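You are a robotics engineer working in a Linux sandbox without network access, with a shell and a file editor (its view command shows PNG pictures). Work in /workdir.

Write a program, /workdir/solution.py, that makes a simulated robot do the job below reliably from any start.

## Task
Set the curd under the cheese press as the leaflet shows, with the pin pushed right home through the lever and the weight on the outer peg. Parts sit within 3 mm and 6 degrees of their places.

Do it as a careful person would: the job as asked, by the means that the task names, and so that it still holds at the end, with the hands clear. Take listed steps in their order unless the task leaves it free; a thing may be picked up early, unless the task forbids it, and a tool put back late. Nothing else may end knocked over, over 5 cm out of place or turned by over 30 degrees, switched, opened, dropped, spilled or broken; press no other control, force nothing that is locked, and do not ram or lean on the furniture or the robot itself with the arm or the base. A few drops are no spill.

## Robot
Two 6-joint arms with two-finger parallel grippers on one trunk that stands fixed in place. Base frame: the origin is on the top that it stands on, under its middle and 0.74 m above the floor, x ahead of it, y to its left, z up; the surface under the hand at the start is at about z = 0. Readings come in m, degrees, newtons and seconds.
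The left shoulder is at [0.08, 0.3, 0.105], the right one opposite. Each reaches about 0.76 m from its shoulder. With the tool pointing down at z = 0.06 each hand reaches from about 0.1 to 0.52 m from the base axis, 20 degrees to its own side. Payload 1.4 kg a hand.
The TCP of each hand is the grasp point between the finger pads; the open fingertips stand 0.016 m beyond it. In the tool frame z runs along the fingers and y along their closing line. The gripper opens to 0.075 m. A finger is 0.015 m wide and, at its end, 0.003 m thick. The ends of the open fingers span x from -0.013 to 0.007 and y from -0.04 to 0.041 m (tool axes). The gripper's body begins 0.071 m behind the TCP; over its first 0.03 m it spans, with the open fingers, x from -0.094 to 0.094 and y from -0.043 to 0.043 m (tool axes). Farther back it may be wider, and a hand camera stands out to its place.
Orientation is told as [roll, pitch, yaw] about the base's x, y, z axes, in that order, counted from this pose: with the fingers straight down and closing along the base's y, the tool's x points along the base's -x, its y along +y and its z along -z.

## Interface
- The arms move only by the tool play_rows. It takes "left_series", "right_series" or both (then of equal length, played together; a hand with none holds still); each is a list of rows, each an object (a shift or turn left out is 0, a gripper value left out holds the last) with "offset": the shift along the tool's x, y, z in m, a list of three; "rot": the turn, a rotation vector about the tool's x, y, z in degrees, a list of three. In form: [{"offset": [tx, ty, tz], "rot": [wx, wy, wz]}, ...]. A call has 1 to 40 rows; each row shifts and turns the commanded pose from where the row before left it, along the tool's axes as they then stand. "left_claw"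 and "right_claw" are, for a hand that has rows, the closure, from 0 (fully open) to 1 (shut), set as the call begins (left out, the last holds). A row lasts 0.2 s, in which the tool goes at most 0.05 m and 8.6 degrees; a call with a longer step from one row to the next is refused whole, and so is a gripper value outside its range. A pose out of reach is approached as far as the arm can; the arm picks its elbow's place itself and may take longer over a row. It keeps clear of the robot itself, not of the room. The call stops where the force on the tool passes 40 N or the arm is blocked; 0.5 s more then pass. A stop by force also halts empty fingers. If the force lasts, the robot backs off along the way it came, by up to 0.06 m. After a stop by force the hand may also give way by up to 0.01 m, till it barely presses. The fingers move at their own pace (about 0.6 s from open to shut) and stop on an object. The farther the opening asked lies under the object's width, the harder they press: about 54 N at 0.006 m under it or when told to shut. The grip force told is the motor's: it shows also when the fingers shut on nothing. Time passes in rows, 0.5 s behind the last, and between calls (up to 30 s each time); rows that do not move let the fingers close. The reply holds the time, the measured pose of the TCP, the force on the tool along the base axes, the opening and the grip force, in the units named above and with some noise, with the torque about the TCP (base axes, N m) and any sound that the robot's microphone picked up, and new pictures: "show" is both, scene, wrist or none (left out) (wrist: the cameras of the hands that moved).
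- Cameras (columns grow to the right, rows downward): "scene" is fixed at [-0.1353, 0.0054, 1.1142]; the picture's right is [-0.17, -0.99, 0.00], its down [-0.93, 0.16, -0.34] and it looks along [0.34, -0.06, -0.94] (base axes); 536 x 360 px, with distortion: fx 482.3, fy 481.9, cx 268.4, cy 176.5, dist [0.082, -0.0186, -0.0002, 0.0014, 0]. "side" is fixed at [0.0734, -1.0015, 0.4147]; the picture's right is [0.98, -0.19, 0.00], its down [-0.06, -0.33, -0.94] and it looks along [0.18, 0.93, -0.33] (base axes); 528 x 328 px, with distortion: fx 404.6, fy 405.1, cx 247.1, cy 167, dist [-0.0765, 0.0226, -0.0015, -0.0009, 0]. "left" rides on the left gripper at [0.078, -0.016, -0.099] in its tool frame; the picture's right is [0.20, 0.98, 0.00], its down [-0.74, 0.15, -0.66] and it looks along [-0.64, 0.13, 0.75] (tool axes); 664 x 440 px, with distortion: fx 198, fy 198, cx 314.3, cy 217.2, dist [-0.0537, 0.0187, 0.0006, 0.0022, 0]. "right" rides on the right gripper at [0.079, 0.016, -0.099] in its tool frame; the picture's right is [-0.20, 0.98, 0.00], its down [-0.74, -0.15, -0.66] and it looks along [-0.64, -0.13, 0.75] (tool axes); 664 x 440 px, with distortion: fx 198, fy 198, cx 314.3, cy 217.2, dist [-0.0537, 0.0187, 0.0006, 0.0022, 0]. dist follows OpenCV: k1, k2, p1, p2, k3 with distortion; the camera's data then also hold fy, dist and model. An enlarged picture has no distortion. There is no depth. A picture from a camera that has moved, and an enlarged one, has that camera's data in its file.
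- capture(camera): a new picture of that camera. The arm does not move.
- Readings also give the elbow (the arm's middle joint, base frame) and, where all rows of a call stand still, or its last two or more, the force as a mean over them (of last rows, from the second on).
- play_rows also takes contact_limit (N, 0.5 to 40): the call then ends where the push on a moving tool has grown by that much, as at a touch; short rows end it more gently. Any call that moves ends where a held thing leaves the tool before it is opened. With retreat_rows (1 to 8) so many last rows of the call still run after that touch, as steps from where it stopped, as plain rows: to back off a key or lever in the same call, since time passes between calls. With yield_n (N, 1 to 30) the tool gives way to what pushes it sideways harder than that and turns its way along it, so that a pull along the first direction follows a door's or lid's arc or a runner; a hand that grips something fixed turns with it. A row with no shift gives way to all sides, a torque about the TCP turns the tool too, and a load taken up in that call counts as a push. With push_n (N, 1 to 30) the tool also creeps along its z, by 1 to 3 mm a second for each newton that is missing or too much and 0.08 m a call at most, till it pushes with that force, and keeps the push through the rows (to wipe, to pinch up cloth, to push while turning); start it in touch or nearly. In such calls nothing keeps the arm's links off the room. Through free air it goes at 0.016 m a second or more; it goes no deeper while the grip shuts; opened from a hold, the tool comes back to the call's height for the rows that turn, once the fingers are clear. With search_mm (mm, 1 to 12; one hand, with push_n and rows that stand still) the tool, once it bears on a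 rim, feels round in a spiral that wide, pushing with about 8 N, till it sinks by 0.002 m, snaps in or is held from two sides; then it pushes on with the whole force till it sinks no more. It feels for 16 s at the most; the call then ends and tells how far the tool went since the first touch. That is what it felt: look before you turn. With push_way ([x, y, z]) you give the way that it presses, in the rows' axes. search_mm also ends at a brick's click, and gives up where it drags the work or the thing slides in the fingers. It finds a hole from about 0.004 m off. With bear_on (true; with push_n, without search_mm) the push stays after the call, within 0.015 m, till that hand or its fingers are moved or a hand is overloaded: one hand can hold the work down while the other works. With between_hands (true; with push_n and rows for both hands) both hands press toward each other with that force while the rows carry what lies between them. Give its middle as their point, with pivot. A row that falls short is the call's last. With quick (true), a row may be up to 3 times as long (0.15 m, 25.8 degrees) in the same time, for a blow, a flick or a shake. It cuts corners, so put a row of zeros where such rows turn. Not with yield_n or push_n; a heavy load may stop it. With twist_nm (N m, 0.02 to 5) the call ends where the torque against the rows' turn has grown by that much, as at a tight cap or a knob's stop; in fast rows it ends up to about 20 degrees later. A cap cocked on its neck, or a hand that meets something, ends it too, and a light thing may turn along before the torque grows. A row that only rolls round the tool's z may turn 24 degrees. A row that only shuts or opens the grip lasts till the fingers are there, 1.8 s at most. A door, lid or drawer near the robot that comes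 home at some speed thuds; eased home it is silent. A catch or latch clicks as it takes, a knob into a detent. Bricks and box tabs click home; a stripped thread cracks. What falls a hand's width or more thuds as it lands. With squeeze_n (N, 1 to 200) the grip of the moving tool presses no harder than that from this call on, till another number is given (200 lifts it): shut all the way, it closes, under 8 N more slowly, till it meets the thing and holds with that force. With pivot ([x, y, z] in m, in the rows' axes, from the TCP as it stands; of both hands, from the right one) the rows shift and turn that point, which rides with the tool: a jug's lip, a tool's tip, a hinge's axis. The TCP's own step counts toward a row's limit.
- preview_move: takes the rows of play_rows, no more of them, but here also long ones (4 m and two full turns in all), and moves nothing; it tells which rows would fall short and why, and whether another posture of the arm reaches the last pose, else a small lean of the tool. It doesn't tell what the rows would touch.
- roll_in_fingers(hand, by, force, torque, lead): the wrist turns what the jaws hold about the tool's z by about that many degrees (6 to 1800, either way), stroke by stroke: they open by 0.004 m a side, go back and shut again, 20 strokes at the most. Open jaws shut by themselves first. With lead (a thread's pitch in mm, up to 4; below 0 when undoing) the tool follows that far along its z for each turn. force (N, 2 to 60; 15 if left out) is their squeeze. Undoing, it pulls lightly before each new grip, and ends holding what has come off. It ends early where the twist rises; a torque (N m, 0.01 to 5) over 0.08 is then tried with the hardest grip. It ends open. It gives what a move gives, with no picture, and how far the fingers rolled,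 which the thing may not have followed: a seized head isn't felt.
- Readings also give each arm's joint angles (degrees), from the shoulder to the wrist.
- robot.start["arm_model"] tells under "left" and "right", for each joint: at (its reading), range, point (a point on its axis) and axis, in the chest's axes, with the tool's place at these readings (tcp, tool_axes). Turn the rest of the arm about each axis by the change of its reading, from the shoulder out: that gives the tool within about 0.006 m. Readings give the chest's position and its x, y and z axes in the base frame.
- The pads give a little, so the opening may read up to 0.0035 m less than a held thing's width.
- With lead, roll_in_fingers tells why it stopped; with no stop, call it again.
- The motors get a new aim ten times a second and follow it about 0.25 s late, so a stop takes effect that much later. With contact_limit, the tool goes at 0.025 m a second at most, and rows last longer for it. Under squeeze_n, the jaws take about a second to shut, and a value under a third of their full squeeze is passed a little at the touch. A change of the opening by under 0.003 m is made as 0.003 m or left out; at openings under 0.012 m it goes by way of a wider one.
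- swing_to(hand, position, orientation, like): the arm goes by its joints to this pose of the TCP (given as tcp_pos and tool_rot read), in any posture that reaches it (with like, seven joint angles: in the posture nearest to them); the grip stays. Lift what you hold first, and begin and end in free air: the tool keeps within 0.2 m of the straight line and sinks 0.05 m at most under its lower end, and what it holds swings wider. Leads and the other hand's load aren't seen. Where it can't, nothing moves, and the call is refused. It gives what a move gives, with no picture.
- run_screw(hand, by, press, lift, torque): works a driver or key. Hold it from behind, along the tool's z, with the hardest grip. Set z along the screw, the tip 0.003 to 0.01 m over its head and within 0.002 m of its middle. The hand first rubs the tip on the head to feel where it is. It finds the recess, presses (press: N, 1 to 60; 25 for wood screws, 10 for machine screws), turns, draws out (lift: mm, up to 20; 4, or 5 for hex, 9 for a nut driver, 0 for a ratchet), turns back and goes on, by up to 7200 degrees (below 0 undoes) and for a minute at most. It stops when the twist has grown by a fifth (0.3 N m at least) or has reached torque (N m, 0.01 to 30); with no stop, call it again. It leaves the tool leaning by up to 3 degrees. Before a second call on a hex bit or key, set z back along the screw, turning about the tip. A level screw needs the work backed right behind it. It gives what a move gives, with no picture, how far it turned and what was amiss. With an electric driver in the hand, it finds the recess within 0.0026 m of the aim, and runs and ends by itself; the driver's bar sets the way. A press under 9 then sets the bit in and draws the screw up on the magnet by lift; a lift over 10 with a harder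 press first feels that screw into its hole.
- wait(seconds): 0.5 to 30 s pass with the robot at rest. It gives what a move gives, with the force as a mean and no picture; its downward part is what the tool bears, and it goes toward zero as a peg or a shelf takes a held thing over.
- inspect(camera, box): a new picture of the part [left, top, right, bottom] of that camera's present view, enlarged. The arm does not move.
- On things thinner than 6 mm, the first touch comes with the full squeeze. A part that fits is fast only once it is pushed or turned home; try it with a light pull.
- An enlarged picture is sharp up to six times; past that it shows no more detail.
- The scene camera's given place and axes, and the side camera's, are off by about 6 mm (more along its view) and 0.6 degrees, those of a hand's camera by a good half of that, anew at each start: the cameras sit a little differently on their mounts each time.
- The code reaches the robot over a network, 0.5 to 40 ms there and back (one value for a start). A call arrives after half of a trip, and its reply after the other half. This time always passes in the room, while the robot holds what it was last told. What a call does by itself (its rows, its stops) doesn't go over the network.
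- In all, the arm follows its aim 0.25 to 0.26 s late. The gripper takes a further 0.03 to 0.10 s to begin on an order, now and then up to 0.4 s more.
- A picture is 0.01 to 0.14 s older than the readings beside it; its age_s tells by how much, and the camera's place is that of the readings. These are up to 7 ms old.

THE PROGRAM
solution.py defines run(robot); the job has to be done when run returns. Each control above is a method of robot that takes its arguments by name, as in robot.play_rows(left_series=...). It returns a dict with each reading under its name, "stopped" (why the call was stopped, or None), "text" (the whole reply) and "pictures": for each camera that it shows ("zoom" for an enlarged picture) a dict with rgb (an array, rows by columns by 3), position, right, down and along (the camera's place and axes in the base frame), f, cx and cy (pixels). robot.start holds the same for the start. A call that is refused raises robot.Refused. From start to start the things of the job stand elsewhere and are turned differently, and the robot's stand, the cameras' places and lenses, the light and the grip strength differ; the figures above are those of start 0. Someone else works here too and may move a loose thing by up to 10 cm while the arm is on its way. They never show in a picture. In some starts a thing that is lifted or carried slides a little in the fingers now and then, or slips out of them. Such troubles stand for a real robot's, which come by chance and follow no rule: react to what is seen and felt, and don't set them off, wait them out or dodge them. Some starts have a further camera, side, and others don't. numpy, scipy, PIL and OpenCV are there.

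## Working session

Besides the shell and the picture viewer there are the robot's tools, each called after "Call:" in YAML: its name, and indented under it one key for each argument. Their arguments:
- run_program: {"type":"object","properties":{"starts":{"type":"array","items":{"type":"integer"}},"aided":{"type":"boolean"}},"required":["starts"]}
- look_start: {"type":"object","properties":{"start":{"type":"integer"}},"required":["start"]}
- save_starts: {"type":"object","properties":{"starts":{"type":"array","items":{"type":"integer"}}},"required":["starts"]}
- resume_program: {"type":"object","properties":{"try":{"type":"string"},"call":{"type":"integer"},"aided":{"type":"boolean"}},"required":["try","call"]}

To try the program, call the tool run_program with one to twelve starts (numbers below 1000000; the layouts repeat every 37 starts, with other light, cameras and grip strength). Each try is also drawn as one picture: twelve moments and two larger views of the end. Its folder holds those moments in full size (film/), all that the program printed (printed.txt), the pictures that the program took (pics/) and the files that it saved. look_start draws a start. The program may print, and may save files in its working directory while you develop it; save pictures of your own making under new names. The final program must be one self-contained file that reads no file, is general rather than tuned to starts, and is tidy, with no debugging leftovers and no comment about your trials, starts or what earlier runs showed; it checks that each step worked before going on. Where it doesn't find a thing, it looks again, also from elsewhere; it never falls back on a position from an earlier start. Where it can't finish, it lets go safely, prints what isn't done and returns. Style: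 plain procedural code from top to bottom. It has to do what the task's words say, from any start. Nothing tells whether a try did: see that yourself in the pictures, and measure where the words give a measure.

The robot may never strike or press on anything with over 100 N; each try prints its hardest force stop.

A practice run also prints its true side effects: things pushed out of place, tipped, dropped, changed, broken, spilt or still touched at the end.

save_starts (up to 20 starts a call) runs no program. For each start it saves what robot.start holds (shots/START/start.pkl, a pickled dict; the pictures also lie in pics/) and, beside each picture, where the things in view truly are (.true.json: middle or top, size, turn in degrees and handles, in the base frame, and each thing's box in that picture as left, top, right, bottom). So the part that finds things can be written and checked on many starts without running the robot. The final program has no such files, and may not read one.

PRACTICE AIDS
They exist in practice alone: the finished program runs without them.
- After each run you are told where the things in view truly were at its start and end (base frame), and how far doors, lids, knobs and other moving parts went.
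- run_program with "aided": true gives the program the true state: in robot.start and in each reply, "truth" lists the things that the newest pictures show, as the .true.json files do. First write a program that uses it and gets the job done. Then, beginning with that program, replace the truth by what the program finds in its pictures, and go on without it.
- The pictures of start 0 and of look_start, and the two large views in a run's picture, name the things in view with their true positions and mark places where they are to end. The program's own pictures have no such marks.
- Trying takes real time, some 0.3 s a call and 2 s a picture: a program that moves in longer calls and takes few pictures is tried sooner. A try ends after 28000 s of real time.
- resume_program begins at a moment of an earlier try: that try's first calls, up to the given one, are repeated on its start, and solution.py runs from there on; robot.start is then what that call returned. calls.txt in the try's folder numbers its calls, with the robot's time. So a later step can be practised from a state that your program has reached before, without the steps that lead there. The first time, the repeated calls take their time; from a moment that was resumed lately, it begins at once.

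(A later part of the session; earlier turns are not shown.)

Call:
run_program:
  starts: [148,151,154,157,160,163,166,169,172,175,177,179]
  aided: true

```text
start 148: the program ran to its end; ended at 520 s after 417 calls; force stops 0; side effects: none; picture: runs/050_start148/film.png
truly, at the start (base frame, m): whey dish middle [0.366, 0.279, 0.011], turned 107.0 degrees; cheese mould middle [0.405, -0.037, 0.035], turned 160.0 degrees; cheese curd middle [0.247, 0.169, 0.031], turned 98.0 degrees; wooden follower middle [0.09, -0.454, 0.018], turned 125.0 degrees; push rod middle [0.137, -0.185, 0.022], turned -126.0 degrees; press lever middle [0.446, -0.326, 0.035], turned -69.0 degrees; pivot pin middle [0.318, -0.195, 0.01], turned -40.0 degrees; iron weight middle [0.284, -0.349, 0.023], turned -163.0 degrees; lever rest middle [0.447, -0.328, 0.007], turned -69.0 degrees; pin rest middle [0.3, -0.275, 0.014], turned -90.0 degrees; rod rest middle [0.205, -0.365, 0.01], turned -90.0 degrees; curd slate middle [0.208, 0.183, 0.004], turned -63.0 degrees; ripening cheese middle [0.6, -0.415, 0.034], turned -90.0 degrees; leaflet middle [0.589, 0.1, 0.133], turned -85.0 degrees; ripening cheese middle [0.6, -0.49, 0.034], turned -90.0 degrees; ripening slats middle [0.6, -0.49, 0.007], turned -90.0 degrees
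truly, at the end (base frame, m): whey dish middle [0.251, -0.035, 0.031], turned 63.0 degrees; cheese mould middle [0.251, -0.035, 0.059], turned -156.0 degrees; cheese curd middle [0.252, -0.035, 0.048], turned 141.0 degrees; wooden follower middle [0.25, -0.034, 0.09], turned -27.0 degrees; push rod middle [0.249, -0.034, 0.116], turned -171.0 degrees; press lever middle [0.25, -0.053, 0.158], turned -90.0 degrees; pivot pin middle [0.243, 0.055, 0.15], turned -89.0 degrees; iron weight middle [0.25, -0.156, 0.182], turned -89.0 degrees
The curd is under the press.

start 151: the program ran to its end; ended at 495 s after 406 calls; force stops 0; side effects: none; picture: runs/050_start151/film.png
truly, at the start (base frame, m): whey dish middle [0.412, 0.277, 0.011], turned -5.0 degrees; cheese mould middle [0.465, 0.023, 0.035], turned -73.0 degrees; cheese curd middle [0.132, 0.15, 0.024], turned -3.0 degrees; wooden follower middle [0.168, 0.011, 0.018], turned 17.0 degrees; push rod middle [0.133, -0.08, 0.022], turned 125.0 degrees; press lever middle [0.473, -0.23, 0.033], turned 96.0 degrees; pivot pin middle [0.427, -0.357, 0.015], turned -121.0 degrees; iron weight middle [0.17, -0.244, 0.023], turned -17.0 degrees; lever rest middle [0.454, -0.287, 0.007], turned -84.0 degrees; pin rest middle [0.35, -0.175, 0.014], turned -90.0 degrees; rod rest middle [0.255, -0.265, 0.01], turned -90.0 degrees; curd slate middle [0.275, 0.395, 0.004], turned -90.0 degrees; ripening cheese middle [0.65, -0.315, 0.034], turned -90.0 degrees; ripening cheese middle [0.65, -0.39, 0.034], turned -90.0 degrees; leaflet middle [0.64, 0.135, 0.133], turned -86.0 degrees; ripening slats middle [0.65, -0.39, 0.007], turned -90.0 degrees
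truly, at the end (base frame, m): whey dish middle [0.299, 0.065, 0.031], turned -51.0 degrees; cheese mould middle [0.3, 0.066, 0.059], turned -74.0 degrees; cheese curd middle [0.302, 0.067, 0.048], turned 24.0 degrees; wooden follower middle [0.301, 0.066, 0.09], turned 107.0 degrees; push rod middle [0.301, 0.066, 0.116], turned 155.0 degrees; press lever middle [0.3, 0.047, 0.158], turned -90.0 degrees; pivot pin middle [0.292, 0.155, 0.15], turned 91.0 degrees; iron weight middle [0.302, -0.057, 0.183], turned 57.0 degrees
The curd is under the press.

start 154: the program ran to its end; ended at 655 s after 468 calls; force stops 0; side effects: none; picture: runs/050_start154/film.png
truly, at the start (base frame, m): whey dish middle [0.449, 0.037, 0.011], turned -89.0 degrees; cheese mould middle [0.13, 0.085, 0.035], turned 124.0 degrees; cheese curd middle [0.357, 0.29, 0.031], turned -113.0 degrees; wooden follower middle [0.128, -0.117, 0.018], turned 20.0 degrees; push rod middle [0.498, -0.229, 0.022], turned 50.0 degrees; press lever middle [0.426, -0.384, 0.035], turned -87.0 degrees; pivot pin middle [0.271, -0.228, 0.01], turned 117.0 degrees; iron weight middle [0.258, -0.461, 0.023], turned -45.0 degrees; curd slate middle [0.377, 0.308, 0.004], turned -119.0 degrees; pin rest middle [0.35, -0.275, 0.014], turned -90.0 degrees; lever rest middle [0.442, -0.398, 0.007], turned -83.0 degrees; rod rest middle [0.255, -0.365, 0.01], turned -90.0 degrees; ripening cheese middle [0.65, -0.415, 0.034], turned -90.0 degrees; ripening cheese middle [0.65, -0.49, 0.034], turned -90.0 degrees; ripening slats middle [0.65, -0.49, 0.007], turned -90.0 degrees; leaflet middle [0.643, 0.052, 0.133], turned -88.0 degrees
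truly, at the end (base frame, m): whey dish middle [0.3, -0.035, 0.031], turned -16.0 degrees; cheese mould middle [0.3, -0.035, 0.059], turned 124.0 degrees; cheese curd middle [0.301, -0.035, 0.048], turned -158.0 degrees; wooden follower middle [0.3, -0.034, 0.09], turned 64.0 degrees; push rod middle [0.299, -0.035, 0.116], turned 80.0 degrees; press lever middle [0.301, -0.053, 0.158], turned -90.0 degrees; pivot pin middle [0.292, 0.055, 0.15], turned -89.0 degrees; iron weight middle [0.3, -0.156, 0.182], turned 44.0 degrees
Trouble: the dish is not where it was
Trouble: the rod is not where it was
The curd is under the press.

start 157: the program ran to its end; ended at 530 s after 436 calls; force stops 0; side effects: none; picture: runs/050_start157/film.png
truly, at the start (base frame, m): whey dish middle [0.396, 0.17, 0.011], turned 93.0 degrees; cheese mould middle [0.184, 0.279, 0.035], turned -178.0 degrees; cheese curd middle [0.104, 0.079, 0.024], turned -152.0 degrees; wooden follower middle [0.03, -0.167, 0.018], turned -53.0 degrees; push rod middle [0.139, -0.096, 0.022], turned 160.0 degrees; press lever middle [0.442, -0.062, 0.021], turned -87.0 degrees; pivot pin middle [0.332, -0.103, 0.01], turned 147.0 degrees; iron weight middle [0.32, -0.293, 0.023], turned -57.0 degrees; lever rest middle [0.402, -0.179, 0.007], turned -92.0 degrees; pin rest middle [0.3, -0.175, 0.014], turned -90.0 degrees; ripening cheese middle [0.6, -0.315, 0.034], turned -90.0 degrees; rod rest middle [0.205, -0.265, 0.01], turned -90.0 degrees; curd slate middle [0.225, 0.395, 0.004], turned -90.0 degrees; ripening cheese middle [0.6, -0.39, 0.034], turned -90.0 degrees; ripening slats middle [0.6, -0.39, 0.007], turned -90.0 degrees; ripening cheese middle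 [0.6, -0.465, 0.034], turned -90.0 degrees
truly, at the end (base frame, m): whey dish middle [0.249, 0.065, 0.031], turned 73.0 degrees; cheese mould middle [0.25, 0.065, 0.059], turned -58.0 degrees; cheese curd middle [0.251, 0.066, 0.048], turned 179.0 degrees; wooden follower middle [0.25, 0.064, 0.09], turned 167.0 degrees; push rod middle [0.251, 0.065, 0.116], turned 161.0 degrees; press lever middle [0.25, 0.047, 0.158], turned -90.0 degrees; pivot pin middle [0.242, 0.155, 0.15], turned -89.0 degrees; iron weight middle [0.251, -0.057, 0.182], turned 17.0 degrees
Trouble: stopped in row 12 (left hand): the held thing left the tool; the commanded pose is now the measured one
The curd is under the press.

start 160: the program ran to its end; ended at 581 s after 456 calls; force stops 0; side effects: none; picture: runs/050_start160/film.png
truly, at the start (base frame, m): whey dish middle [0.171, -0.1, 0.011], turned 153.0 degrees; cheese mould middle [0.322, 0.101, 0.035], turned 67.0 degrees; cheese curd middle [0.146, 0.177, 0.024], turned 56.0 degrees; wooden follower middle [0.151, -0.34, 0.018], turned -93.0 degrees; push rod middle [0.146, -0.223, 0.022], turned -96.0 degrees; press lever middle [0.456, -0.414, 0.035], turned -91.0 degrees; pivot pin middle [0.355, -0.401, 0.01], turned 43.0 degrees; iron weight middle [0.221, -0.516, 0.023], turned 12.0 degrees; pin rest middle [0.364, -0.325, 0.014], turned -112.0 degrees; lever rest middle [0.456, -0.416, 0.007], turned -91.0 degrees; curd slate middle [0.275, 0.245, 0.004], turned -90.0 degrees; rod rest middle [0.255, -0.415, 0.01], turned -90.0 degrees; leaflet middle [0.626, -0.104, 0.133], turned -82.0 degrees; ripening cheese middle [0.65, -0.465, 0.034], turned -90.0 degrees; ripening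 cheese middle [0.65, -0.54, 0.034], turned -90.0 degrees; ripening slats middle [0.65, -0.54, 0.007], turned -90.0 degrees
truly, at the end (base frame, m): whey dish middle [0.299, -0.084, 0.031], turned 134.0 degrees; cheese mould middle [0.299, -0.084, 0.059], turned -174.0 degrees; cheese curd middle [0.301, -0.083, 0.048], turned 55.0 degrees; wooden follower middle [0.299, -0.085, 0.09], turned 145.0 degrees; push rod middle [0.299, -0.085, 0.116], turned -6.0 degrees; press lever middle [0.3, -0.103, 0.158], turned -90.0 degrees; pivot pin middle [0.292, 0.005, 0.15], turned 91.0 degrees; iron weight middle [0.301, -0.206, 0.182], turned 72.0 degrees
The curd is under the press.

start 163: the program ran to its end; ended at 519 s after 439 calls; force stops 0; side effects: none; picture: runs/050_start163/film.png
truly, at the start (base frame, m): whey dish middle [0.418, 0.399, 0.011], turned -133.0 degrees; cheese mould middle [0.169, 0.511, 0.035], turned -71.0 degrees; cheese curd middle [0.051, 0.512, 0.024], turned 111.0 degrees; wooden follower middle [0.436, 0.215, 0.018], turned 76.0 degrees; push rod middle [0.182, 0.014, 0.022], turned -48.0 degrees; press lever middle [0.52, 0.013, 0.021], turned -76.0 degrees; pivot pin middle [0.419, 0.017, 0.01], turned -157.0 degrees; iron weight middle [0.352, -0.053, 0.023], turned -111.0 degrees; leaflet middle [0.618, 0.415, 0.133], turned -91.0 degrees; pin rest middle [0.35, 0.075, 0.014], turned -90.0 degrees; ripening cheese middle [0.65, -0.215, 0.034], turned -90.0 degrees; ripening cheese middle [0.65, -0.14, 0.034], turned -90.0 degrees; ripening slats middle [0.65, -0.14, 0.007], turned -90.0 degrees; lever rest middle [0.445, 0.0, 0.007], turned -90.0 degrees; rod rest middle [0.255, -0.015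, 0.01], turned -90.0 degrees; ripening cheese middle [0.65, -0.065, 0.034], turned -90.0 degrees
truly, at the end (base frame, m): whey dish middle [0.3, 0.315, 0.031], turned -150.0 degrees; cheese mould middle [0.3, 0.315, 0.059], turned 18.0 degrees; cheese curd middle [0.302, 0.316, 0.048], turned 5.0 degrees; wooden follower middle [0.299, 0.315, 0.09], turned 105.0 degrees; push rod middle [0.3, 0.315, 0.116], turned 12.0 degrees; press lever middle [0.3, 0.297, 0.158], turned -90.0 degrees; pivot pin middle [0.293, 0.405, 0.15], turned -89.0 degrees; iron weight middle [0.3, 0.193, 0.182], turned -96.0 degrees
The curd is under the press.

start 166: the program ran to its end; ended at 808 s after 643 calls; force stops 0; side effects: none; picture: runs/050_start166/film.png
truly, at the start (base frame, m): whey dish middle [0.156, 0.049, 0.011], turned 0.0 degrees; cheese mould middle [0.463, -0.184, 0.035], turned -173.0 degrees; cheese curd middle [0.37, 0.122, 0.024], turned 100.0 degrees; wooden follower middle [0.157, -0.231, 0.018], turned -138.0 degrees; push rod middle [0.163, -0.471, 0.022], turned -127.0 degrees; press lever middle [0.514, -0.506, 0.021], turned -84.0 degrees; pivot pin middle [0.293, -0.412, 0.01], turned 34.0 degrees; iron weight middle [0.357, -0.55, 0.023], turned 91.0 degrees; rod rest middle [0.255, -0.515, 0.01], turned -90.0 degrees; curd slate middle [0.275, 0.145, 0.004], turned -90.0 degrees; pin rest middle [0.317, -0.382, 0.014], turned -95.0 degrees; lever rest middle [0.445, -0.5, 0.007], turned -90.0 degrees
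truly, at the end (base frame, m): whey dish middle [0.299, -0.185, 0.031], turned -31.0 degrees; cheese mould middle [0.3, -0.184, 0.059], turned -117.0 degrees; cheese curd middle [0.302, -0.184, 0.048], turned 86.0 degrees; wooden follower middle [0.299, -0.185, 0.09], turned -150.0 degrees; push rod middle [0.299, -0.185, 0.116], turned -67.0 degrees; press lever middle [0.3, -0.203, 0.158], turned -90.0 degrees; pivot pin middle [0.292, -0.095, 0.15], turned -90.0 degrees; iron weight middle [0.299, -0.307, 0.182], turned 106.0 degrees
Trouble: stopped in row 1 (right hand): the held thing left the tool; the commanded pose is now the measured one
Trouble: stopped in row 6 (right hand): the held thing left the tool; the commanded pose is now the measured one
The curd is under the press.

start 169: the program ran to its end; ended at 583 s after 470 calls; force stops 0; side effects: none; picture: runs/050_start169/film.png
truly, at the start (base frame, m): whey dish middle [0.38, 0.245, 0.011], turned -31.0 degrees; cheese mould middle [0.348, 0.383, 0.035], turned 141.0 degrees; cheese curd middle [0.136, 0.168, 0.024], turned -53.0 degrees; wooden follower middle [0.088, 0.054, 0.018], turned -18.0 degrees; push rod middle [0.537, -0.211, 0.022], turned -179.0 degrees; press lever middle [0.395, -0.247, 0.035], turned -90.0 degrees; pivot pin middle [0.318, -0.166, 0.01], turned -130.0 degrees; iron weight middle [0.199, -0.196, 0.023], turned -160.0 degrees; lever rest middle [0.395, -0.25, 0.007], turned -90.0 degrees; pin rest middle [0.29, -0.212, 0.014], turned -84.0 degrees; ripening cheese middle [0.6, -0.315, 0.034], turned -90.0 degrees; rod rest middle [0.205, -0.265, 0.01], turned -90.0 degrees; curd slate middle [0.225, 0.395, 0.004], turned -90.0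 degrees; ripening cheese middle [0.6, -0.39, 0.034], turned -90.0 degrees; ripening slats middle [0.6, -0.39, 0.007], turned -90.0 degrees; leaflet middle [0.595, 0.124, 0.133], turned -92.0 degrees
truly, at the end (base frame, m): whey dish middle [0.251, 0.066, 0.031], turned -126.0 degrees; cheese mould middle [0.25, 0.066, 0.059], turned 68.0 degrees; cheese curd middle [0.251, 0.068, 0.048], turned -83.0 degrees; wooden follower middle [0.25, 0.065, 0.09], turned -107.0 degrees; push rod middle [0.25, 0.065, 0.116], turned -132.0 degrees; press lever middle [0.25, 0.047, 0.158], turned -90.0 degrees; pivot pin middle [0.242, 0.155, 0.15], turned -89.0 degrees; iron weight middle [0.25, -0.056, 0.182], turned -100.0 degrees
Trouble: stopped in row 5 (left hand): the held thing left the tool; the commanded pose is now the measured one
The curd is under the press.

start 172: the program ran to its end; ended at 590 s after 450 calls; force stops 0; side effects: none; picture: runs/050_start172/film.png
truly, at the start (base frame, m): whey dish middle [0.427, 0.191, 0.011], turned -61.0 degrees; cheese mould middle [0.136, -0.13, 0.035], turned -164.0 degrees; cheese curd middle [0.162, 0.241, 0.029], turned -152.0 degrees; wooden follower middle [0.468, -0.171, 0.018], turned 175.0 degrees; push rod middle [0.187, -0.472, 0.022], turned 110.0 degrees; press lever middle [0.504, -0.417, 0.021], turned -109.0 degrees; pivot pin middle [0.373, -0.246, 0.01], turned 109.0 degrees; iron weight middle [0.335, -0.4, 0.023], turned 18.0 degrees; pin rest middle [0.35, -0.325, 0.014], turned -90.0 degrees; lever rest middle [0.454, -0.42, 0.007], turned -100.0 degrees; rod rest middle [0.255, -0.415, 0.01], turned -90.0 degrees; curd slate middle [0.217, 0.234, 0.004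], turned -69.0 degrees; ripening cheese middle [0.65, -0.465, 0.034], turned -90.0 degrees; leaflet middle [0.643, -0.035, 0.133], turned -93.0 degrees; ripening cheese middle [0.65, -0.54, 0.034], turned -90.0 degrees; ripening slats middle [0.65, -0.54, 0.007], turned -90.0 degrees
truly, at the end (base frame, m): whey dish middle [0.3, -0.085, 0.031], turned -107.0 degrees; cheese mould middle [0.3, -0.085, 0.059], turned 166.0 degrees; cheese curd middle [0.299, -0.086, 0.048], turned 126.0 degrees; wooden follower middle [0.3, -0.084, 0.09], turned -153.0 degrees; push rod middle [0.3, -0.085, 0.116], turned -175.0 degrees; press lever middle [0.3, -0.103, 0.158], turned -90.0 degrees; pivot pin middle [0.292, 0.005, 0.15], turned -90.0 degrees; iron weight middle [0.3, -0.207, 0.182], turned 49.0 degrees
The curd is under the press.

start 175: the program ran to its end; ended at 581 s after 456 calls; force stops 0; side effects: none; picture: runs/050_start175/film.png
truly, at the start (base frame, m): whey dish middle [0.408, 0.259, 0.011], turned -16.0 degrees; cheese mould middle [0.154, 0.216, 0.035], turned -162.0 degrees; cheese curd middle [0.275, 0.197, 0.024], turned 92.0 degrees; wooden follower middle [0.424, 0.059, 0.018], turned 110.0 degrees; push rod middle [0.204, -0.217, 0.022], turned -37.0 degrees; press lever middle [0.498, -0.314, 0.035], turned -60.0 degrees; pivot pin middle [0.381, -0.304, 0.01], turned -65.0 degrees; iron weight middle [0.243, -0.432, 0.023], turned -117.0 degrees; pin rest middle [0.35, -0.225, 0.014], turned -90.0 degrees; lever rest middle [0.499, -0.316, 0.007], turned -60.0 degrees; curd slate middle [0.275, 0.345, 0.004], turned -90.0 degrees; rod rest middle [0.255, -0.315, 0.01], turned -90.0 degrees; ripening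 cheese middle [0.65, -0.365, 0.034], turned -90.0 degrees; ripening cheese middle [0.65, -0.44, 0.034], turned -90.0 degrees; leaflet middle [0.646, 0.097, 0.133], turned -87.0 degrees; ripening slats middle [0.65, -0.44, 0.007], turned -90.0 degrees
truly, at the end (base frame, m): whey dish middle [0.299, 0.015, 0.031], turned -62.0 degrees; cheese mould middle [0.3, 0.015, 0.059], turned 139.0 degrees; cheese curd middle [0.301, 0.017, 0.048], turned 124.0 degrees; wooden follower middle [0.3, 0.017, 0.09], turned -130.0 degrees; push rod middle [0.301, 0.017, 0.116], turned -7.0 degrees; press lever middle [0.301, -0.003, 0.158], turned -90.0 degrees; pivot pin middle [0.292, 0.105, 0.15], turned -90.0 degrees; iron weight middle [0.301, -0.106, 0.182], turned -26.0 degrees
The curd is under the press.

start 177: the program ran to its end; ended at 708 s after 513 calls; force stops 0; side effects: none; picture: runs/050_start177/film.png
truly, at the start (base frame, m): whey dish middle [0.376, 0.011, 0.011], turned -79.0 degrees; cheese mould middle [0.138, 0.129, 0.035], turned 136.0 degrees; cheese curd middle [0.38, 0.188, 0.024], turned -33.0 degrees; wooden follower middle [0.173, -0.333, 0.018], turned -25.0 degrees; push rod middle [0.145, -0.542, 0.022], turned 128.0 degrees; press lever middle [0.555, -0.353, 0.015], turned -17.0 degrees; pivot pin middle [0.31, -0.417, 0.01], turned 170.0 degrees; iron weight middle [0.33, -0.563, 0.023], turned -95.0 degrees; lever rest middle [0.442, -0.366, 0.007], turned -94.0 degrees; pin rest middle [0.34, -0.439, 0.014], turned -110.0 degrees; curd slate middle [0.275, 0.145, 0.004], turned -90.0 degrees; rod rest middle [0.255, -0.515, 0.01], turned -90.0 degrees; leaflet middle [0.634, -0.035, 0.133],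 turned -93.0 degrees; ripening cheese middle [0.65, -0.565, 0.034], turned -90.0 degrees; ripening cheese middle [0.65, -0.64, 0.034], turned -90.0 degrees; ripening slats middle [0.65, -0.64, 0.007], turned -90.0 degrees
truly, at the end (base frame, m): whey dish middle [0.301, -0.185, 0.031], turned -140.0 degrees; cheese mould middle [0.3, -0.185, 0.059], turned 151.0 degrees; cheese curd middle [0.3, -0.185, 0.048], turned -64.0 degrees; wooden follower middle [0.3, -0.184, 0.09], turned -164.0 degrees; push rod middle [0.3, -0.185, 0.116], turned -127.0 degrees; press lever middle [0.3, -0.203, 0.158], turned -90.0 degrees; pivot pin middle [0.292, -0.095, 0.15], turned -90.0 degrees; iron weight middle [0.3, -0.306, 0.182], turned -47.0 degrees
Trouble: the lever is not in the fingers as it should be
The curd is under the press.

start 179: the program ran to its end; ended at 630 s after 498 calls; force stops 0; side effects: none; picture: runs/050_start179/film.png
truly, at the start (base frame, m): whey dish middle [0.414, 0.089, 0.011], turned 86.0 degrees; cheese mould middle [0.203, -0.127, 0.035], turned -132.0 degrees; cheese curd middle [0.298, -0.078, 0.024], turned -81.0 degrees; wooden follower middle [0.099, -0.467, 0.018], turned 134.0 degrees; push rod middle [0.177, -0.575, 0.022], turned 31.0 degrees; press lever middle [0.535, -0.598, 0.035], turned -82.0 degrees; pivot pin middle [0.408, -0.485, 0.01], turned -101.0 degrees; iron weight middle [0.268, -0.72, 0.023], turned 160.0 degrees; leaflet middle [0.569, -0.227, 0.133], turned -89.0 degrees; pin rest middle [0.404, -0.529, 0.014], turned -53.0 degrees; curd slate middle [0.275, 0.045, 0.004], turned -90.0 degrees; rod rest middle [0.255, -0.615, 0.01], turned -90.0 degrees; lever rest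 middle [0.535, -0.6, 0.007], turned -82.0 degrees
truly, at the end (base frame, m): whey dish middle [0.3, -0.284, 0.031], turned 140.0 degrees; cheese mould middle [0.3, -0.284, 0.059], turned -27.0 degrees; cheese curd middle [0.302, -0.284, 0.048], turned -30.0 degrees; wooden follower middle [0.299, -0.284, 0.09], turned -151.0 degrees; push rod middle [0.299, -0.285, 0.116], turned 106.0 degrees; press lever middle [0.3, -0.303, 0.158], turned -90.0 degrees; pivot pin middle [0.292, -0.195, 0.15], turned -90.0 degrees; iron weight middle [0.3, -0.406, 0.182], turned -170.0 degrees
Trouble: stopped in row 7 (right hand): the held thing left the tool; the commanded pose is now the measured one
The curd is under the press.
```

```bash
cd /workdir; for s in 151 169 160 163 175 172; do echo == $s; sed -n '/===== curd/,/===== rod/p' runs/050_start$s/log.txt | grep -v "^\[v\|settle\|^feel\|^look\|^choose\|checkpoint\|TRUE \(press\|pivot\|iron\|push\|lever\|pin\|rod\|curd slate\|leaflet\|ripen\|wooden\)" | tac | sed '/^closed curd/q' | tac | cut -c1-130 | awk '/^plan/{p=$0} !/^plan/{print}' | tail -32; done
```

```text
== 151
grip curd 0.74 0.72 [ 0.2 -0.  -0.3  0.1 -0.1  0. ] 0.0429
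TRUE cheese curd [302, 65, 120] 0
TRUE cheese curd [302, 65, 121] 0
TRUE cheese curd [301, 66, 120] 0
TRUE cheese curd [302, 66, 123] 0
TRUE cheese curd [301, 66, 88] 0
grip curd 0.91 0.91 [ 0.8 -0.1 -0.9 -0.   0.3  0. ] 0.0429
inside curd [0.  1.8 0.3]
centre [ 1.4 -0.6 -0. ] [ 0.5 -1.7  0.5]
TRUE cheese curd [302, 66, 88] 0
centre [ 0.2 -0.1 -0. ] [-3.   3.7 -1.9]
centred [ 0.2 -0.1] [-3.   3.7 -1.9]
TRUE cheese mould [300, 66, 59] 0
TRUE cheese curd [302, 67, 48] 0
press 0.9 [-0.4  0.2  0.7  0.  -0.  -0.1]
placed curd True 0.82 [-2.2  1.6  0.3 -0.4 -0.1  0. ]
seated curd [0.3 2.8 0.4]
===== follower
closed follower 0.0232 [ 0.2 -0.3  0.3  0.2  0.3 -0.3]
grip follower 0.95 0.95 [-0.8 -0.5 -0.2  0.4  0.1 -0.2] 0.0232
grip follower 0.94 0.94 [ 0.1  0.  -0.2 -0.  -0.1  0. ] 0.0232
press 0.8 [ 0.3  1.4  0.6  0.2 -0.1  0.1]
host mould 0.56 [-0.1  0.6 -0.  -0.1 -0.1 -0. ]
grip follower 0.96 0.96 [ 0.  -0.   0.  -0.   0.1  0. ] 0.0232
grip follower 0.91 0.91 [-0.1 -0.   0.1  0.2 -0.1 -0.1] 0.0232
inside follower [0.5 0.8 0.3]
centre [ 0.1 -0.6 -0. ] [-3.7  4.9 -1.9]
centred [ 0.1 -0.6] [-3.7  4.9 -1.9]
press 0.8 [-0.1 -0.3  0.4  0.1  0.  -0.1]
placed follower True 0.9 [-1.7  0.5  0.3 -0.1 -0.3  0. ]
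seated follower [0.3 1.8 0.3]
===== rod
== 169
TRUE cheese curd [251, 65, 127] 1
press 0.85 [-1.2  0.4 -0.4  0.1  0.   0.1]
host mould 0.82 [ 0.1  0.4  0.4 -0.   0.1 -0. ]
grip curd 0.87 0.87 [ 0.  -0.  -0.  -0.1  0.  -0.1] 0.0443
TRUE cheese curd [251, 67, 121] 1
TRUE cheese curd [251, 68, 124] 0
TRUE cheese curd [251, 67, 122] 0
TRUE cheese curd [250, 66, 87] 1
grip curd 1.0 1.0 [ 0.7  0.  -0.8 -0.1  0.3  0. ] 0.0443
inside curd [-0.7  2.6  0.7]
centre [-0.2  1.1 -0. ] [-1.  -1.2 -2. ]
centre [ 0.3  0.5 -0. ] [-0.3 -1.2 -1.2]
centred [0.3 0.5] [-0.3 -1.2 -1.2]
TRUE cheese curd [251, 68, 48] 0
press 0.94 [-0.2  0.5  0.7  0.2  0.1 -0.1]
placed curd True 0.91 [-1.8 -0.4  0.1  0.4  0.2 -0. ]
seated curd [0.1 1.8 0.5]
===== follower
closed follower 0.0226 [-0.8  1.5 -0.5 -0.2 -0.1 -0.4]
grip follower 0.97 0.97 [-0.3  0.3  0.3  0.1 -0.1 -0. ] 0.0226
grip follower 0.98 0.98 [ 0.   0.  -0.1  0.  -0.  -0. ] 0.0226
press 0.83 [ 0.9 -0.5 -0.4  0.1  0.1 -0.3]
host mould 0.82 [-0.2  0.4  0.1  0.1 -0.  -0. ]
grip follower 0.97 0.97 [ 0.  0. -0.  0. -0. -0.] 0.0226
grip follower 0.92 0.92 [ 0.   0.  -0.1  0.2  0.2 -0.1] 0.0226
inside follower [1.1 1.1 0.1]
centre [ 0.2 -0.5 -0. ] [1.8 4.7 1.4]
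centred [ 0.2 -0.5] [1.8 4.7 1.4]
press 0.85 [-0.9  0.4 -0.3  0.   0.   0.1]
placed follower True 0.97 [ 1.2 -0.4  1.1 -0.3 -0.  -0. ]
seated follower [1.1 1.3 0.3]
===== rod
== 160
grip curd 0.95 0.95 [ 0.6  0.1 -0.6  0.1  0.3 -0.1] 0.0444
inside curd [0.2 1.5 0.5]
centre [ 0.7  0.4 -0. ] [1.2 2.3 0.9]
TRUE cheese curd [301, -83, 89] 0
centre [ 0.1  0.2 -0. ] [-3.8 -1.4 -2.2]
centred [0.1 0.2] [-3.8 -1.4 -2.2]
TRUE cheese curd [302, -83, 48] 0
TRUE cheese curd [301, -83, 48] 0
press 0.92 [ 1.6 -1.3  0.2  0.  -0.1 -0.4]
placed curd True 0.92 [-0.3  1.4  0.3 -0.1 -0.3  0. ]
seated curd [0.3 1.5 0.3]
===== follower
closed follower 0.0225 [-0.3  1.  -0.4  0.2  0.2  0.1]
grip follower 0.94 0.94 [-0.9  0.  -0.1 -0.2  0.5 -0.1] 0.0225
grip follower 0.96 0.96 [ 0.  -0.   0.   0.1 -0.   0. ] 0.0225
press 0.92 [-0.4  0.8  0.2  0.1 -0.  -0. ]
host mould 0.97 [ 0.1 -0.3 -0.   0.  -0.1 -0. ]
grip follower 0.94 0.94 [ 0.  0. -0. -0.  0. -0.] 0.0225
TRUE cheese mould [300, -83, 59] 0
TRUE cheese curd [301, -83, 47] 0
grip follower 0.93 0.93 [-0.2 -0.   0.3  0.1 -0.6  0. ] 0.0225
inside follower [-0.9  0.6  0.4]
centre [-0.5 -0.6 -0. ] [-5.4 -1.2 -0.9]
centre [-1.2 -0.4 -0. ] [-0.4 -0.5  3.3]
centre [-1.  -0.4 -0. ] [3.5 1.3 1.9]
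TRUE cheese mould [299, -83, 59] 0
centred [ 0.6 -0.3] [2.8 1.1 2.8]
TRUE cheese curd [301, -83, 48] 0
press 0.79 [ 0.8 -0.5  0.1  0.1 -0.  -0.2]
placed follower True 0.94 [ 0.5 -1.7  0.9  0.1 -0.1  0. ]
seated follower [0.9 1.8 0.2]
===== rod
== 163
TRUE cheese curd [301, 316, 122] 0
TRUE cheese curd [301, 316, 121] 0
TRUE cheese curd [300, 316, 86] 0
grip curd 0.93 0.93 [ 0.3 -0.  -0.3  0.   0.1  0. ] 0.0444
inside curd [-0.7  2.   0.2]
centre [ 1.5  1.3 -0. ] [2.7 1.3 2.3]
TRUE cheese curd [301, 316, 86] 0
centre [-0.1 -0.2 -0. ] [-2.3 -0.8 -3.2]
centred [-0.1 -0.2] [-2.3 -0.8 -3.2]
TRUE cheese curd [302, 316, 48] 0
press 0.89 [ 0.3 -0.4  0.1 -0.1  0.  -0.3]
placed curd True 0.92 [-0.8  1.   0.2 -0.   0.2  0.1]
seated curd [0.2 1.3 0.2]
===== follower
closed follower 0.0225 [ 0.6  0.8 -0.2 -0.1 -0.1  0. ]
grip follower 0.96 0.96 [ 0.1  0.1 -0.1  0.2  0.1 -0.1] 0.0225
grip follower 0.96 0.96 [ 0.  -0.  -0.  -0.1  0.1  0. ] 0.0225
press 0.79 [ 0.   0.2  0.1  0.2 -0.  -0.1]
host mould 0.91 [ 0.2 -0.3 -0.1  0.2 -0.2  0. ]
grip follower 0.96 0.96 [ 0.  0. -0.  0.  0. -0.] 0.0225
grip follower 0.95 0.95 [-0.3  0.   0.3  0.2 -0.1 -0.1] 0.0225
inside follower [-0.2  1.4  0.5]
centre [ 1.   1.1 -0. ] [ 2.3 -1.3  2.1]
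centre [ 1.   0.5 -0. ] [-0.3 -0.9  0.8]
TRUE cheese curd [302, 316, 47] 0
centre [ 0.1 -0.6 -0. ] [-3.  -0.8 -2.2]
centred [ 0.1 -0.6] [-3.  -0.8 -2.2]
TRUE cheese curd [302, 316, 48] 0
press 0.83 [-0.5 -0.7 -0.1  0.   0.1 -0.1]
placed follower True 0.95 [ 0.1 -0.5  0.6 -0.1 -0.  -0. ]
seated follower [0.6 0.6 0.1]
===== rod
== 175
TRUE cheese curd [302, 14, 122] 0
TRUE cheese curd [301, 15, 121] 0
TRUE cheese curd [301, 15, 85] 1
grip curd 0.9 0.9 [ 0.6 -0.2 -0.8 -0.1  0.7  0. ] 0.0445
inside curd [0.3 2.4 1.3]
centre [ 1.4 -0.8 -0. ] [ 1.4 -2.4 -0.4]
centre [ 1.1 -1.  -0. ] [ 5.8 -5.9  1.9]
TRUE cheese curd [302, 14, 86] 0
centre [-0.1 -0.4 -0. ] [-1.9  3.2 -3.2]
centred [-0.1 -0.4] [-1.9  3.2 -3.2]
TRUE cheese mould [300, 15, 59] 0
TRUE cheese curd [301, 17, 48] 0
press 0.8 [-0.4 -0.3  0.2  0.   0.  -0.2]
placed curd True 0.82 [-1.4  1.2  0.1  0.1 -0.1  0. ]
seated curd [0.1 1.8 0.1]
===== follower
closed follower 0.023 [-0.5 -0.6  2.1 -0.1 -0.  -0.2]
grip follower 0.93 0.93 [-0.6 -0.2  0.  -0.   0.1  0.1] 0.0227
grip follower 0.89 0.89 [-0.5  0.1  0.7  0.2 -0.   0.1] 0.0227
press 0.83 [-0.1  0.3  0.4  0.1 -0.  -0.1]
host mould 0.62 [-0.  -0.1 -0.   0.  -0.   0. ]
grip follower 0.92 0.92 [ 0.2 -0.  -0.3  0.  -0.1 -0. ] 0.0227
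grip follower 0.97 0.97 [ 0.  -0.  -0.1 -0.1 -0.1 -0.1] 0.0227
inside follower [0.4 1.  0.2]
centre [ 0.8  0.1 -0. ] [-0.4 -0.2  2.1]
centre [ 0.9  0.  -0. ] [ 0.2 -0.5  1.9]
centre [-0.1 -0.2 -0. ] [-0.6  3.6 -0.1]
centred [-0.1 -0.2] [-0.6  3.6 -0.1]
press 0.78 [-0.8 -0.6 -1.  -0.1  0.2 -0. ]
placed follower True 0.91 [-1.2 -1.3  0.6 -0.2  0.1  0. ]
seated follower [0.6 1.7 0.3]
===== rod
== 172
TRUE cheese mould [300, -85, 59] 0
TRUE cheese curd [302, -84, 88] 2
centre [ 0.3  0.8 -0. ] [-3.3 -2.2 -2.5]
TRUE cheese mould [301, -84, 59] 0
TRUE cheese curd [302, -83, 87] 2
centre [ 0.3 -0.6 -0. ] [-2.  -2.9 -1.5]
centred [ 0.3 -0.6] [-2.  -2.9 -1.5]
TRUE cheese mould [299, -85, 59] 0
TRUE cheese curd [298, -87, 48] 0
press 0.89 [ 1.  -0.   0.1 -0.  -0.1 -0.1]
placed curd True 0.82 [ 1.9 -0.5 -0.3 -0.2  0.2  0. ]
seated curd [-0.3  2.   0.2]
===== follower
closed follower 0.0227 [ 0.5 -0.8 -0.8 -0.  -0.3 -0.2]
grip follower 0.95 0.95 [-0.6  0.3 -0.6  0.   0.  -0. ] 0.0227
grip follower 0.96 0.96 [ 0.1  0.  -0.  -0.2  0.1  0.1] 0.0227
press 0.74 [ 0.6 -0.3  0.3  0.2  0.  -0.2]
host mould 0.82 [-0.3 -0.5 -0.3  0.1 -0.2  0. ]
grip follower 0.96 0.96 [ 0.1 -0.  -0.1 -0.   0.1  0. ] 0.0227
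grip follower 0.91 0.91 [-0.3 -0.   0.3  0.2 -0.1 -0.1] 0.0227
inside follower [0.4 1.5 0.2]
centre [ 2.   1.7 -0. ] [ 0.5 -0.4  2.3]
centre [ 1.5  0.7 -0. ] [-3.  -2.8 -2.5]
TRUE cheese mould [300, -85, 59] 0
TRUE cheese curd [299, -87, 48] 0
centre [-0.1  0.8 -0. ] [-3.4 -3.  -1.6]
TRUE cheese curd [299, -86, 48] 0
centred [ 0.3 -0.1] [-4.2 -2.8 -1.4]
press 0.78 [ 0.2 -1.  -0.5  0.  -0.  -0.2]
placed follower True 0.93 [-0.5  1.2 -0.   0.2 -0.2 -0. ]
seated follower [-0.   1.3  0.2]
===== rod
```

```bash
cd /workdir; sed -n '/^def outline/,$p' src/c_vision.py; cd dev; python sn.py 163 3 440 grip_curd
```

```text
def outline(view, shape, frame, others):
    """The edge samples that a view should show: points, pixels, pixel normals and weights."""
    eye = view["at"][:3, 3]
    edges = moved_edges(shape["edges"], frame)
    point, tangent, normal_a, normal_b = edges[:, 0:3], edges[:, 3:6], edges[:, 6:9], edges[:, 9:12]
    radius, side = edges[:, 12:13], edges[:, 13:14]
    sight = point - eye
    square = sight - tangent * (sight * tangent).sum(1, keepdims=True)
    across = unit(np.cross(tangent, square))
    across *= np.where(side != 0, side, np.sign((across * (normal_a + normal_b)).sum(1, keepdims=True) + 1e-9))
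    near = np.minimum(radius / np.linalg.norm(square, axis=1, keepdims=True), 0.99)
    points = point + radius * (across * np.sqrt(1 - near ** 2) - near * unit(square))
    front_a, front_b = (sight * normal_a).sum(1) < 0, (sight * normal_b).sum(1) < 0
    rim = (side[:, 0] != 0) | (front_a != front_b)
    keep = (rim | (front_a & front_b & (radius[:, 0] == 0))) & in_picture(view, pixels(view, points))
    points, tangent, rim = points[keep], tangent[keep], rim[keep]
    probes = points + 0.2 * MM * across[keep] * rim[:, None] + MM * unit(eye - points)
    keep = in_sight(eye, probes, placed(shape["solids"], frame) + others + view["hiders"])
    points, tangent, rim = points[keep], tangent[keep], rim[keep]
    pixel = pixels(view, points)
    way = unit(pixels(view, points + 0.1 * MM * tangent) - pixel)
    return points, pixel, way[:, ::-1] * (1, -1), np.where(rim, 1.0, 0.5)


def edge_field(view, blur):
    """Direction of the picture's edges (doubled angle), with their contrast levelled."""
    key = ("field", blur)
    if key not in view["cache"]:
        fine = max(0.8, blur / 4)
        light, xx, yy, xy = view["log"].mean(2), 0, 0, 0
        for k in range(4):
            image = cv2.GaussianBlur(2 * (view["log"][..., k] - light) if k < 3 else light, (0, 0), fine)
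            dx, dy = [cv2.Sobel(image, cv2.CV_32F, *order, scale=fine / 4) for order in ((1, 0), (0, 1))]
            xx, yy, xy = xx + dx * dx, yy + dy * dy, xy + dx * dy
        field = np.dstack([xx - yy, 2 * xy]) / (xx + yy + 0.06 ** 2)[..., None]
        view["cache"][key] = cv2.GaussianBlur(field, (0, 0), blur) * (0.7 + 0.7 * blur / fine)
    return view["cache"][key]


def edge_match(view, pixel, normal, blur):
    field = sample(edge_field(view, float(np.round(np.clip(blur, 1, 12)))), pixel)
    value = field[..., 0] * (normal[:, 0] ** 2 - normal[:, 1] ** 2) + field[..., 1] * 2 * normal[:, 0] * normal[:, 1]
    return np.minimum(value, 1) * in_picture(view, pixel)


def nearest_edges(view, pixel, normal, reach):
    """Offset to the best edge within reach along each normal, and how clear that edge is."""
    step = max(1, round(reach / 8))
    count = int(np.ceil(reach / step)) + 1
    if ("soft", step) not in view["cache"]:
        view["cache"]["soft", step] = cv2.GaussianBlur(view["log"], (0, 0), 0.7 * step)
    offsets = np.arange(-count - 1, count + 2)
    line = pixel[:, None] + step * offsets[:, None] * normal[:, None]
    beside = step * normal[:, None, ::-1] * (1, -1)
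    profile = sum(sample(view["cache"]["soft", step], line + k * beside) for k in (-2, 0, 2)) / 3
    change = profile[:, 2:] - profile[:, :-2]
    light = change.mean(2)
    strength = np.sqrt(light ** 2 + 4 * ((change - light[..., None]) ** 2).sum(2))
    before, here, after = strength[:, :-2], strength[:, 1:-1], strength[:, 2:]
    offsets = offsets[2:-2]
    merit = ((here >= before) & (here > after)) * here / (here + 0.15) * np.exp(-0.5 * (offsets / (0.6 * count)) ** 2)
    best = np.arange(len(pixel)), merit.argmax(1)
    fraction = 0.5 * (before - after)[best] / np.minimum((before - 2 * here + after)[best], -1e-6)
    clear = (merit[best] > 0) * np.clip((here[best] - 0.025) / 0.1, 0, 1)
    return (offsets[best[1]] + fraction.clip(-1, 1)) * step, clear


def fit_pose(shape, frame, view, others, prior, reaches):
    """Pull a shape onto the edges in a view, seeking them within ever shorter reaches (mm). The prior is a pose and its covariance.

    Gives the pose, what the edges alone tell of it (an information matrix), and the share of edges found.
    """
    stiff = np.linalg.inv(prior[1])
    for reach in np.array(reaches) * MM:
        points, pixel, normal, weight = outline(view, shape, frame, others)
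        if len(points) < 8:
            return frame, np.zeros((6, 6)), 0
        sizes, (offset, clear) = pixel_sizes(view, points), np.zeros((2, len(points)))
        for size in np.unique(sizes):
            band = sizes == size
            offset[band], clear[band] = nearest_edges(view, pixel[band], normal[band], max(reach / size, 2))
        local, aim, noise = carry(inverse(frame), points), (pixel * normal).sum(1) + offset, np.maximum(0.6, reach / sizes / 2.5)
        for _ in range(3):
            points = carry(frame, local)
            error = (pixels(view, points) * normal).sum(1) - aim
            eye = (points - view["at"][:3, 3]) @ view["at"][:3, :3]
            slope = view["f"] / eye[:, 2:] * np.c_[normal, -(normal * eye[:, :2]).sum(1) / eye[:, 2]] @ view["at"][:3, :3].T
            rows = np.c_[slope, np.cross(points - frame[:3, 3], slope)]
            trust = weight * clear / (1 + (error / noise) ** 2) ** 2 / noise ** 2 / 5
            told = rows.T @ (trust[:, None] * rows)
            frame = nudged(frame, -np.linalg.solve(told + stiff, rows.T @ (trust * error) + stiff @ gap_between(prior[0], frame)))
    found = (clear > 0.1) & (abs(error) < np.maximum(1, 0.35 * MM / sizes))
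    return frame, told, weight @ found / max(weight.sum(), 20)


def plan_view(tiles, at, hiders):
    """Join a camera's enlarged pictures into one that looks straight down at the table, a millimetre a pixel."""
    eye, rows, columns = at[:3, 3], 900, 2000
    plan = pose(np.array([-Y, -X, -Z]).T, eye)
    picture = dict(f=eye[2] / MM, cx=columns / 2 - eye[1] / MM, cy=rows - 100 - eye[0] / MM)
    lens = np.array([[picture["f"], 0, picture["cx"]], [0, picture["f"], picture["cy"]], [0, 0, 1]])
    total, weight = np.zeros((rows, columns, 3), np.float32), np.full((rows, columns), 1e-6, np.float32)
    for tile in tiles:
        warp = lens @ plan[:3, :3].T @ at[:3, :3] @ np.linalg.inv([[tile["f"], 0, tile["cx"]], [0, tile["f"], tile["cy"]], [0, 0, 1]])
        inside = cv2.distanceTransform(np.pad(np.ones(np.subtract(tile["rgb"].shape[:2], 4), np.uint8), 2), cv2.DIST_L1, 3)
        share = cv2.warpPerspective(inside, warp, (columns, rows))
        total += share[..., None] * cv2.warpPerspective(tile["rgb"], warp, (columns, rows), flags=cv2.INTER_CUBIC)
        weight += share
    total /= weight[..., None]
    picture["rgb"] = cv2.convertScaleAbs(total)
    return dict(make_view(picture, plan, hiders), covered=np.pad(weight[1:-1, 1:-1] > 3, 1).astype(np.uint8))
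```

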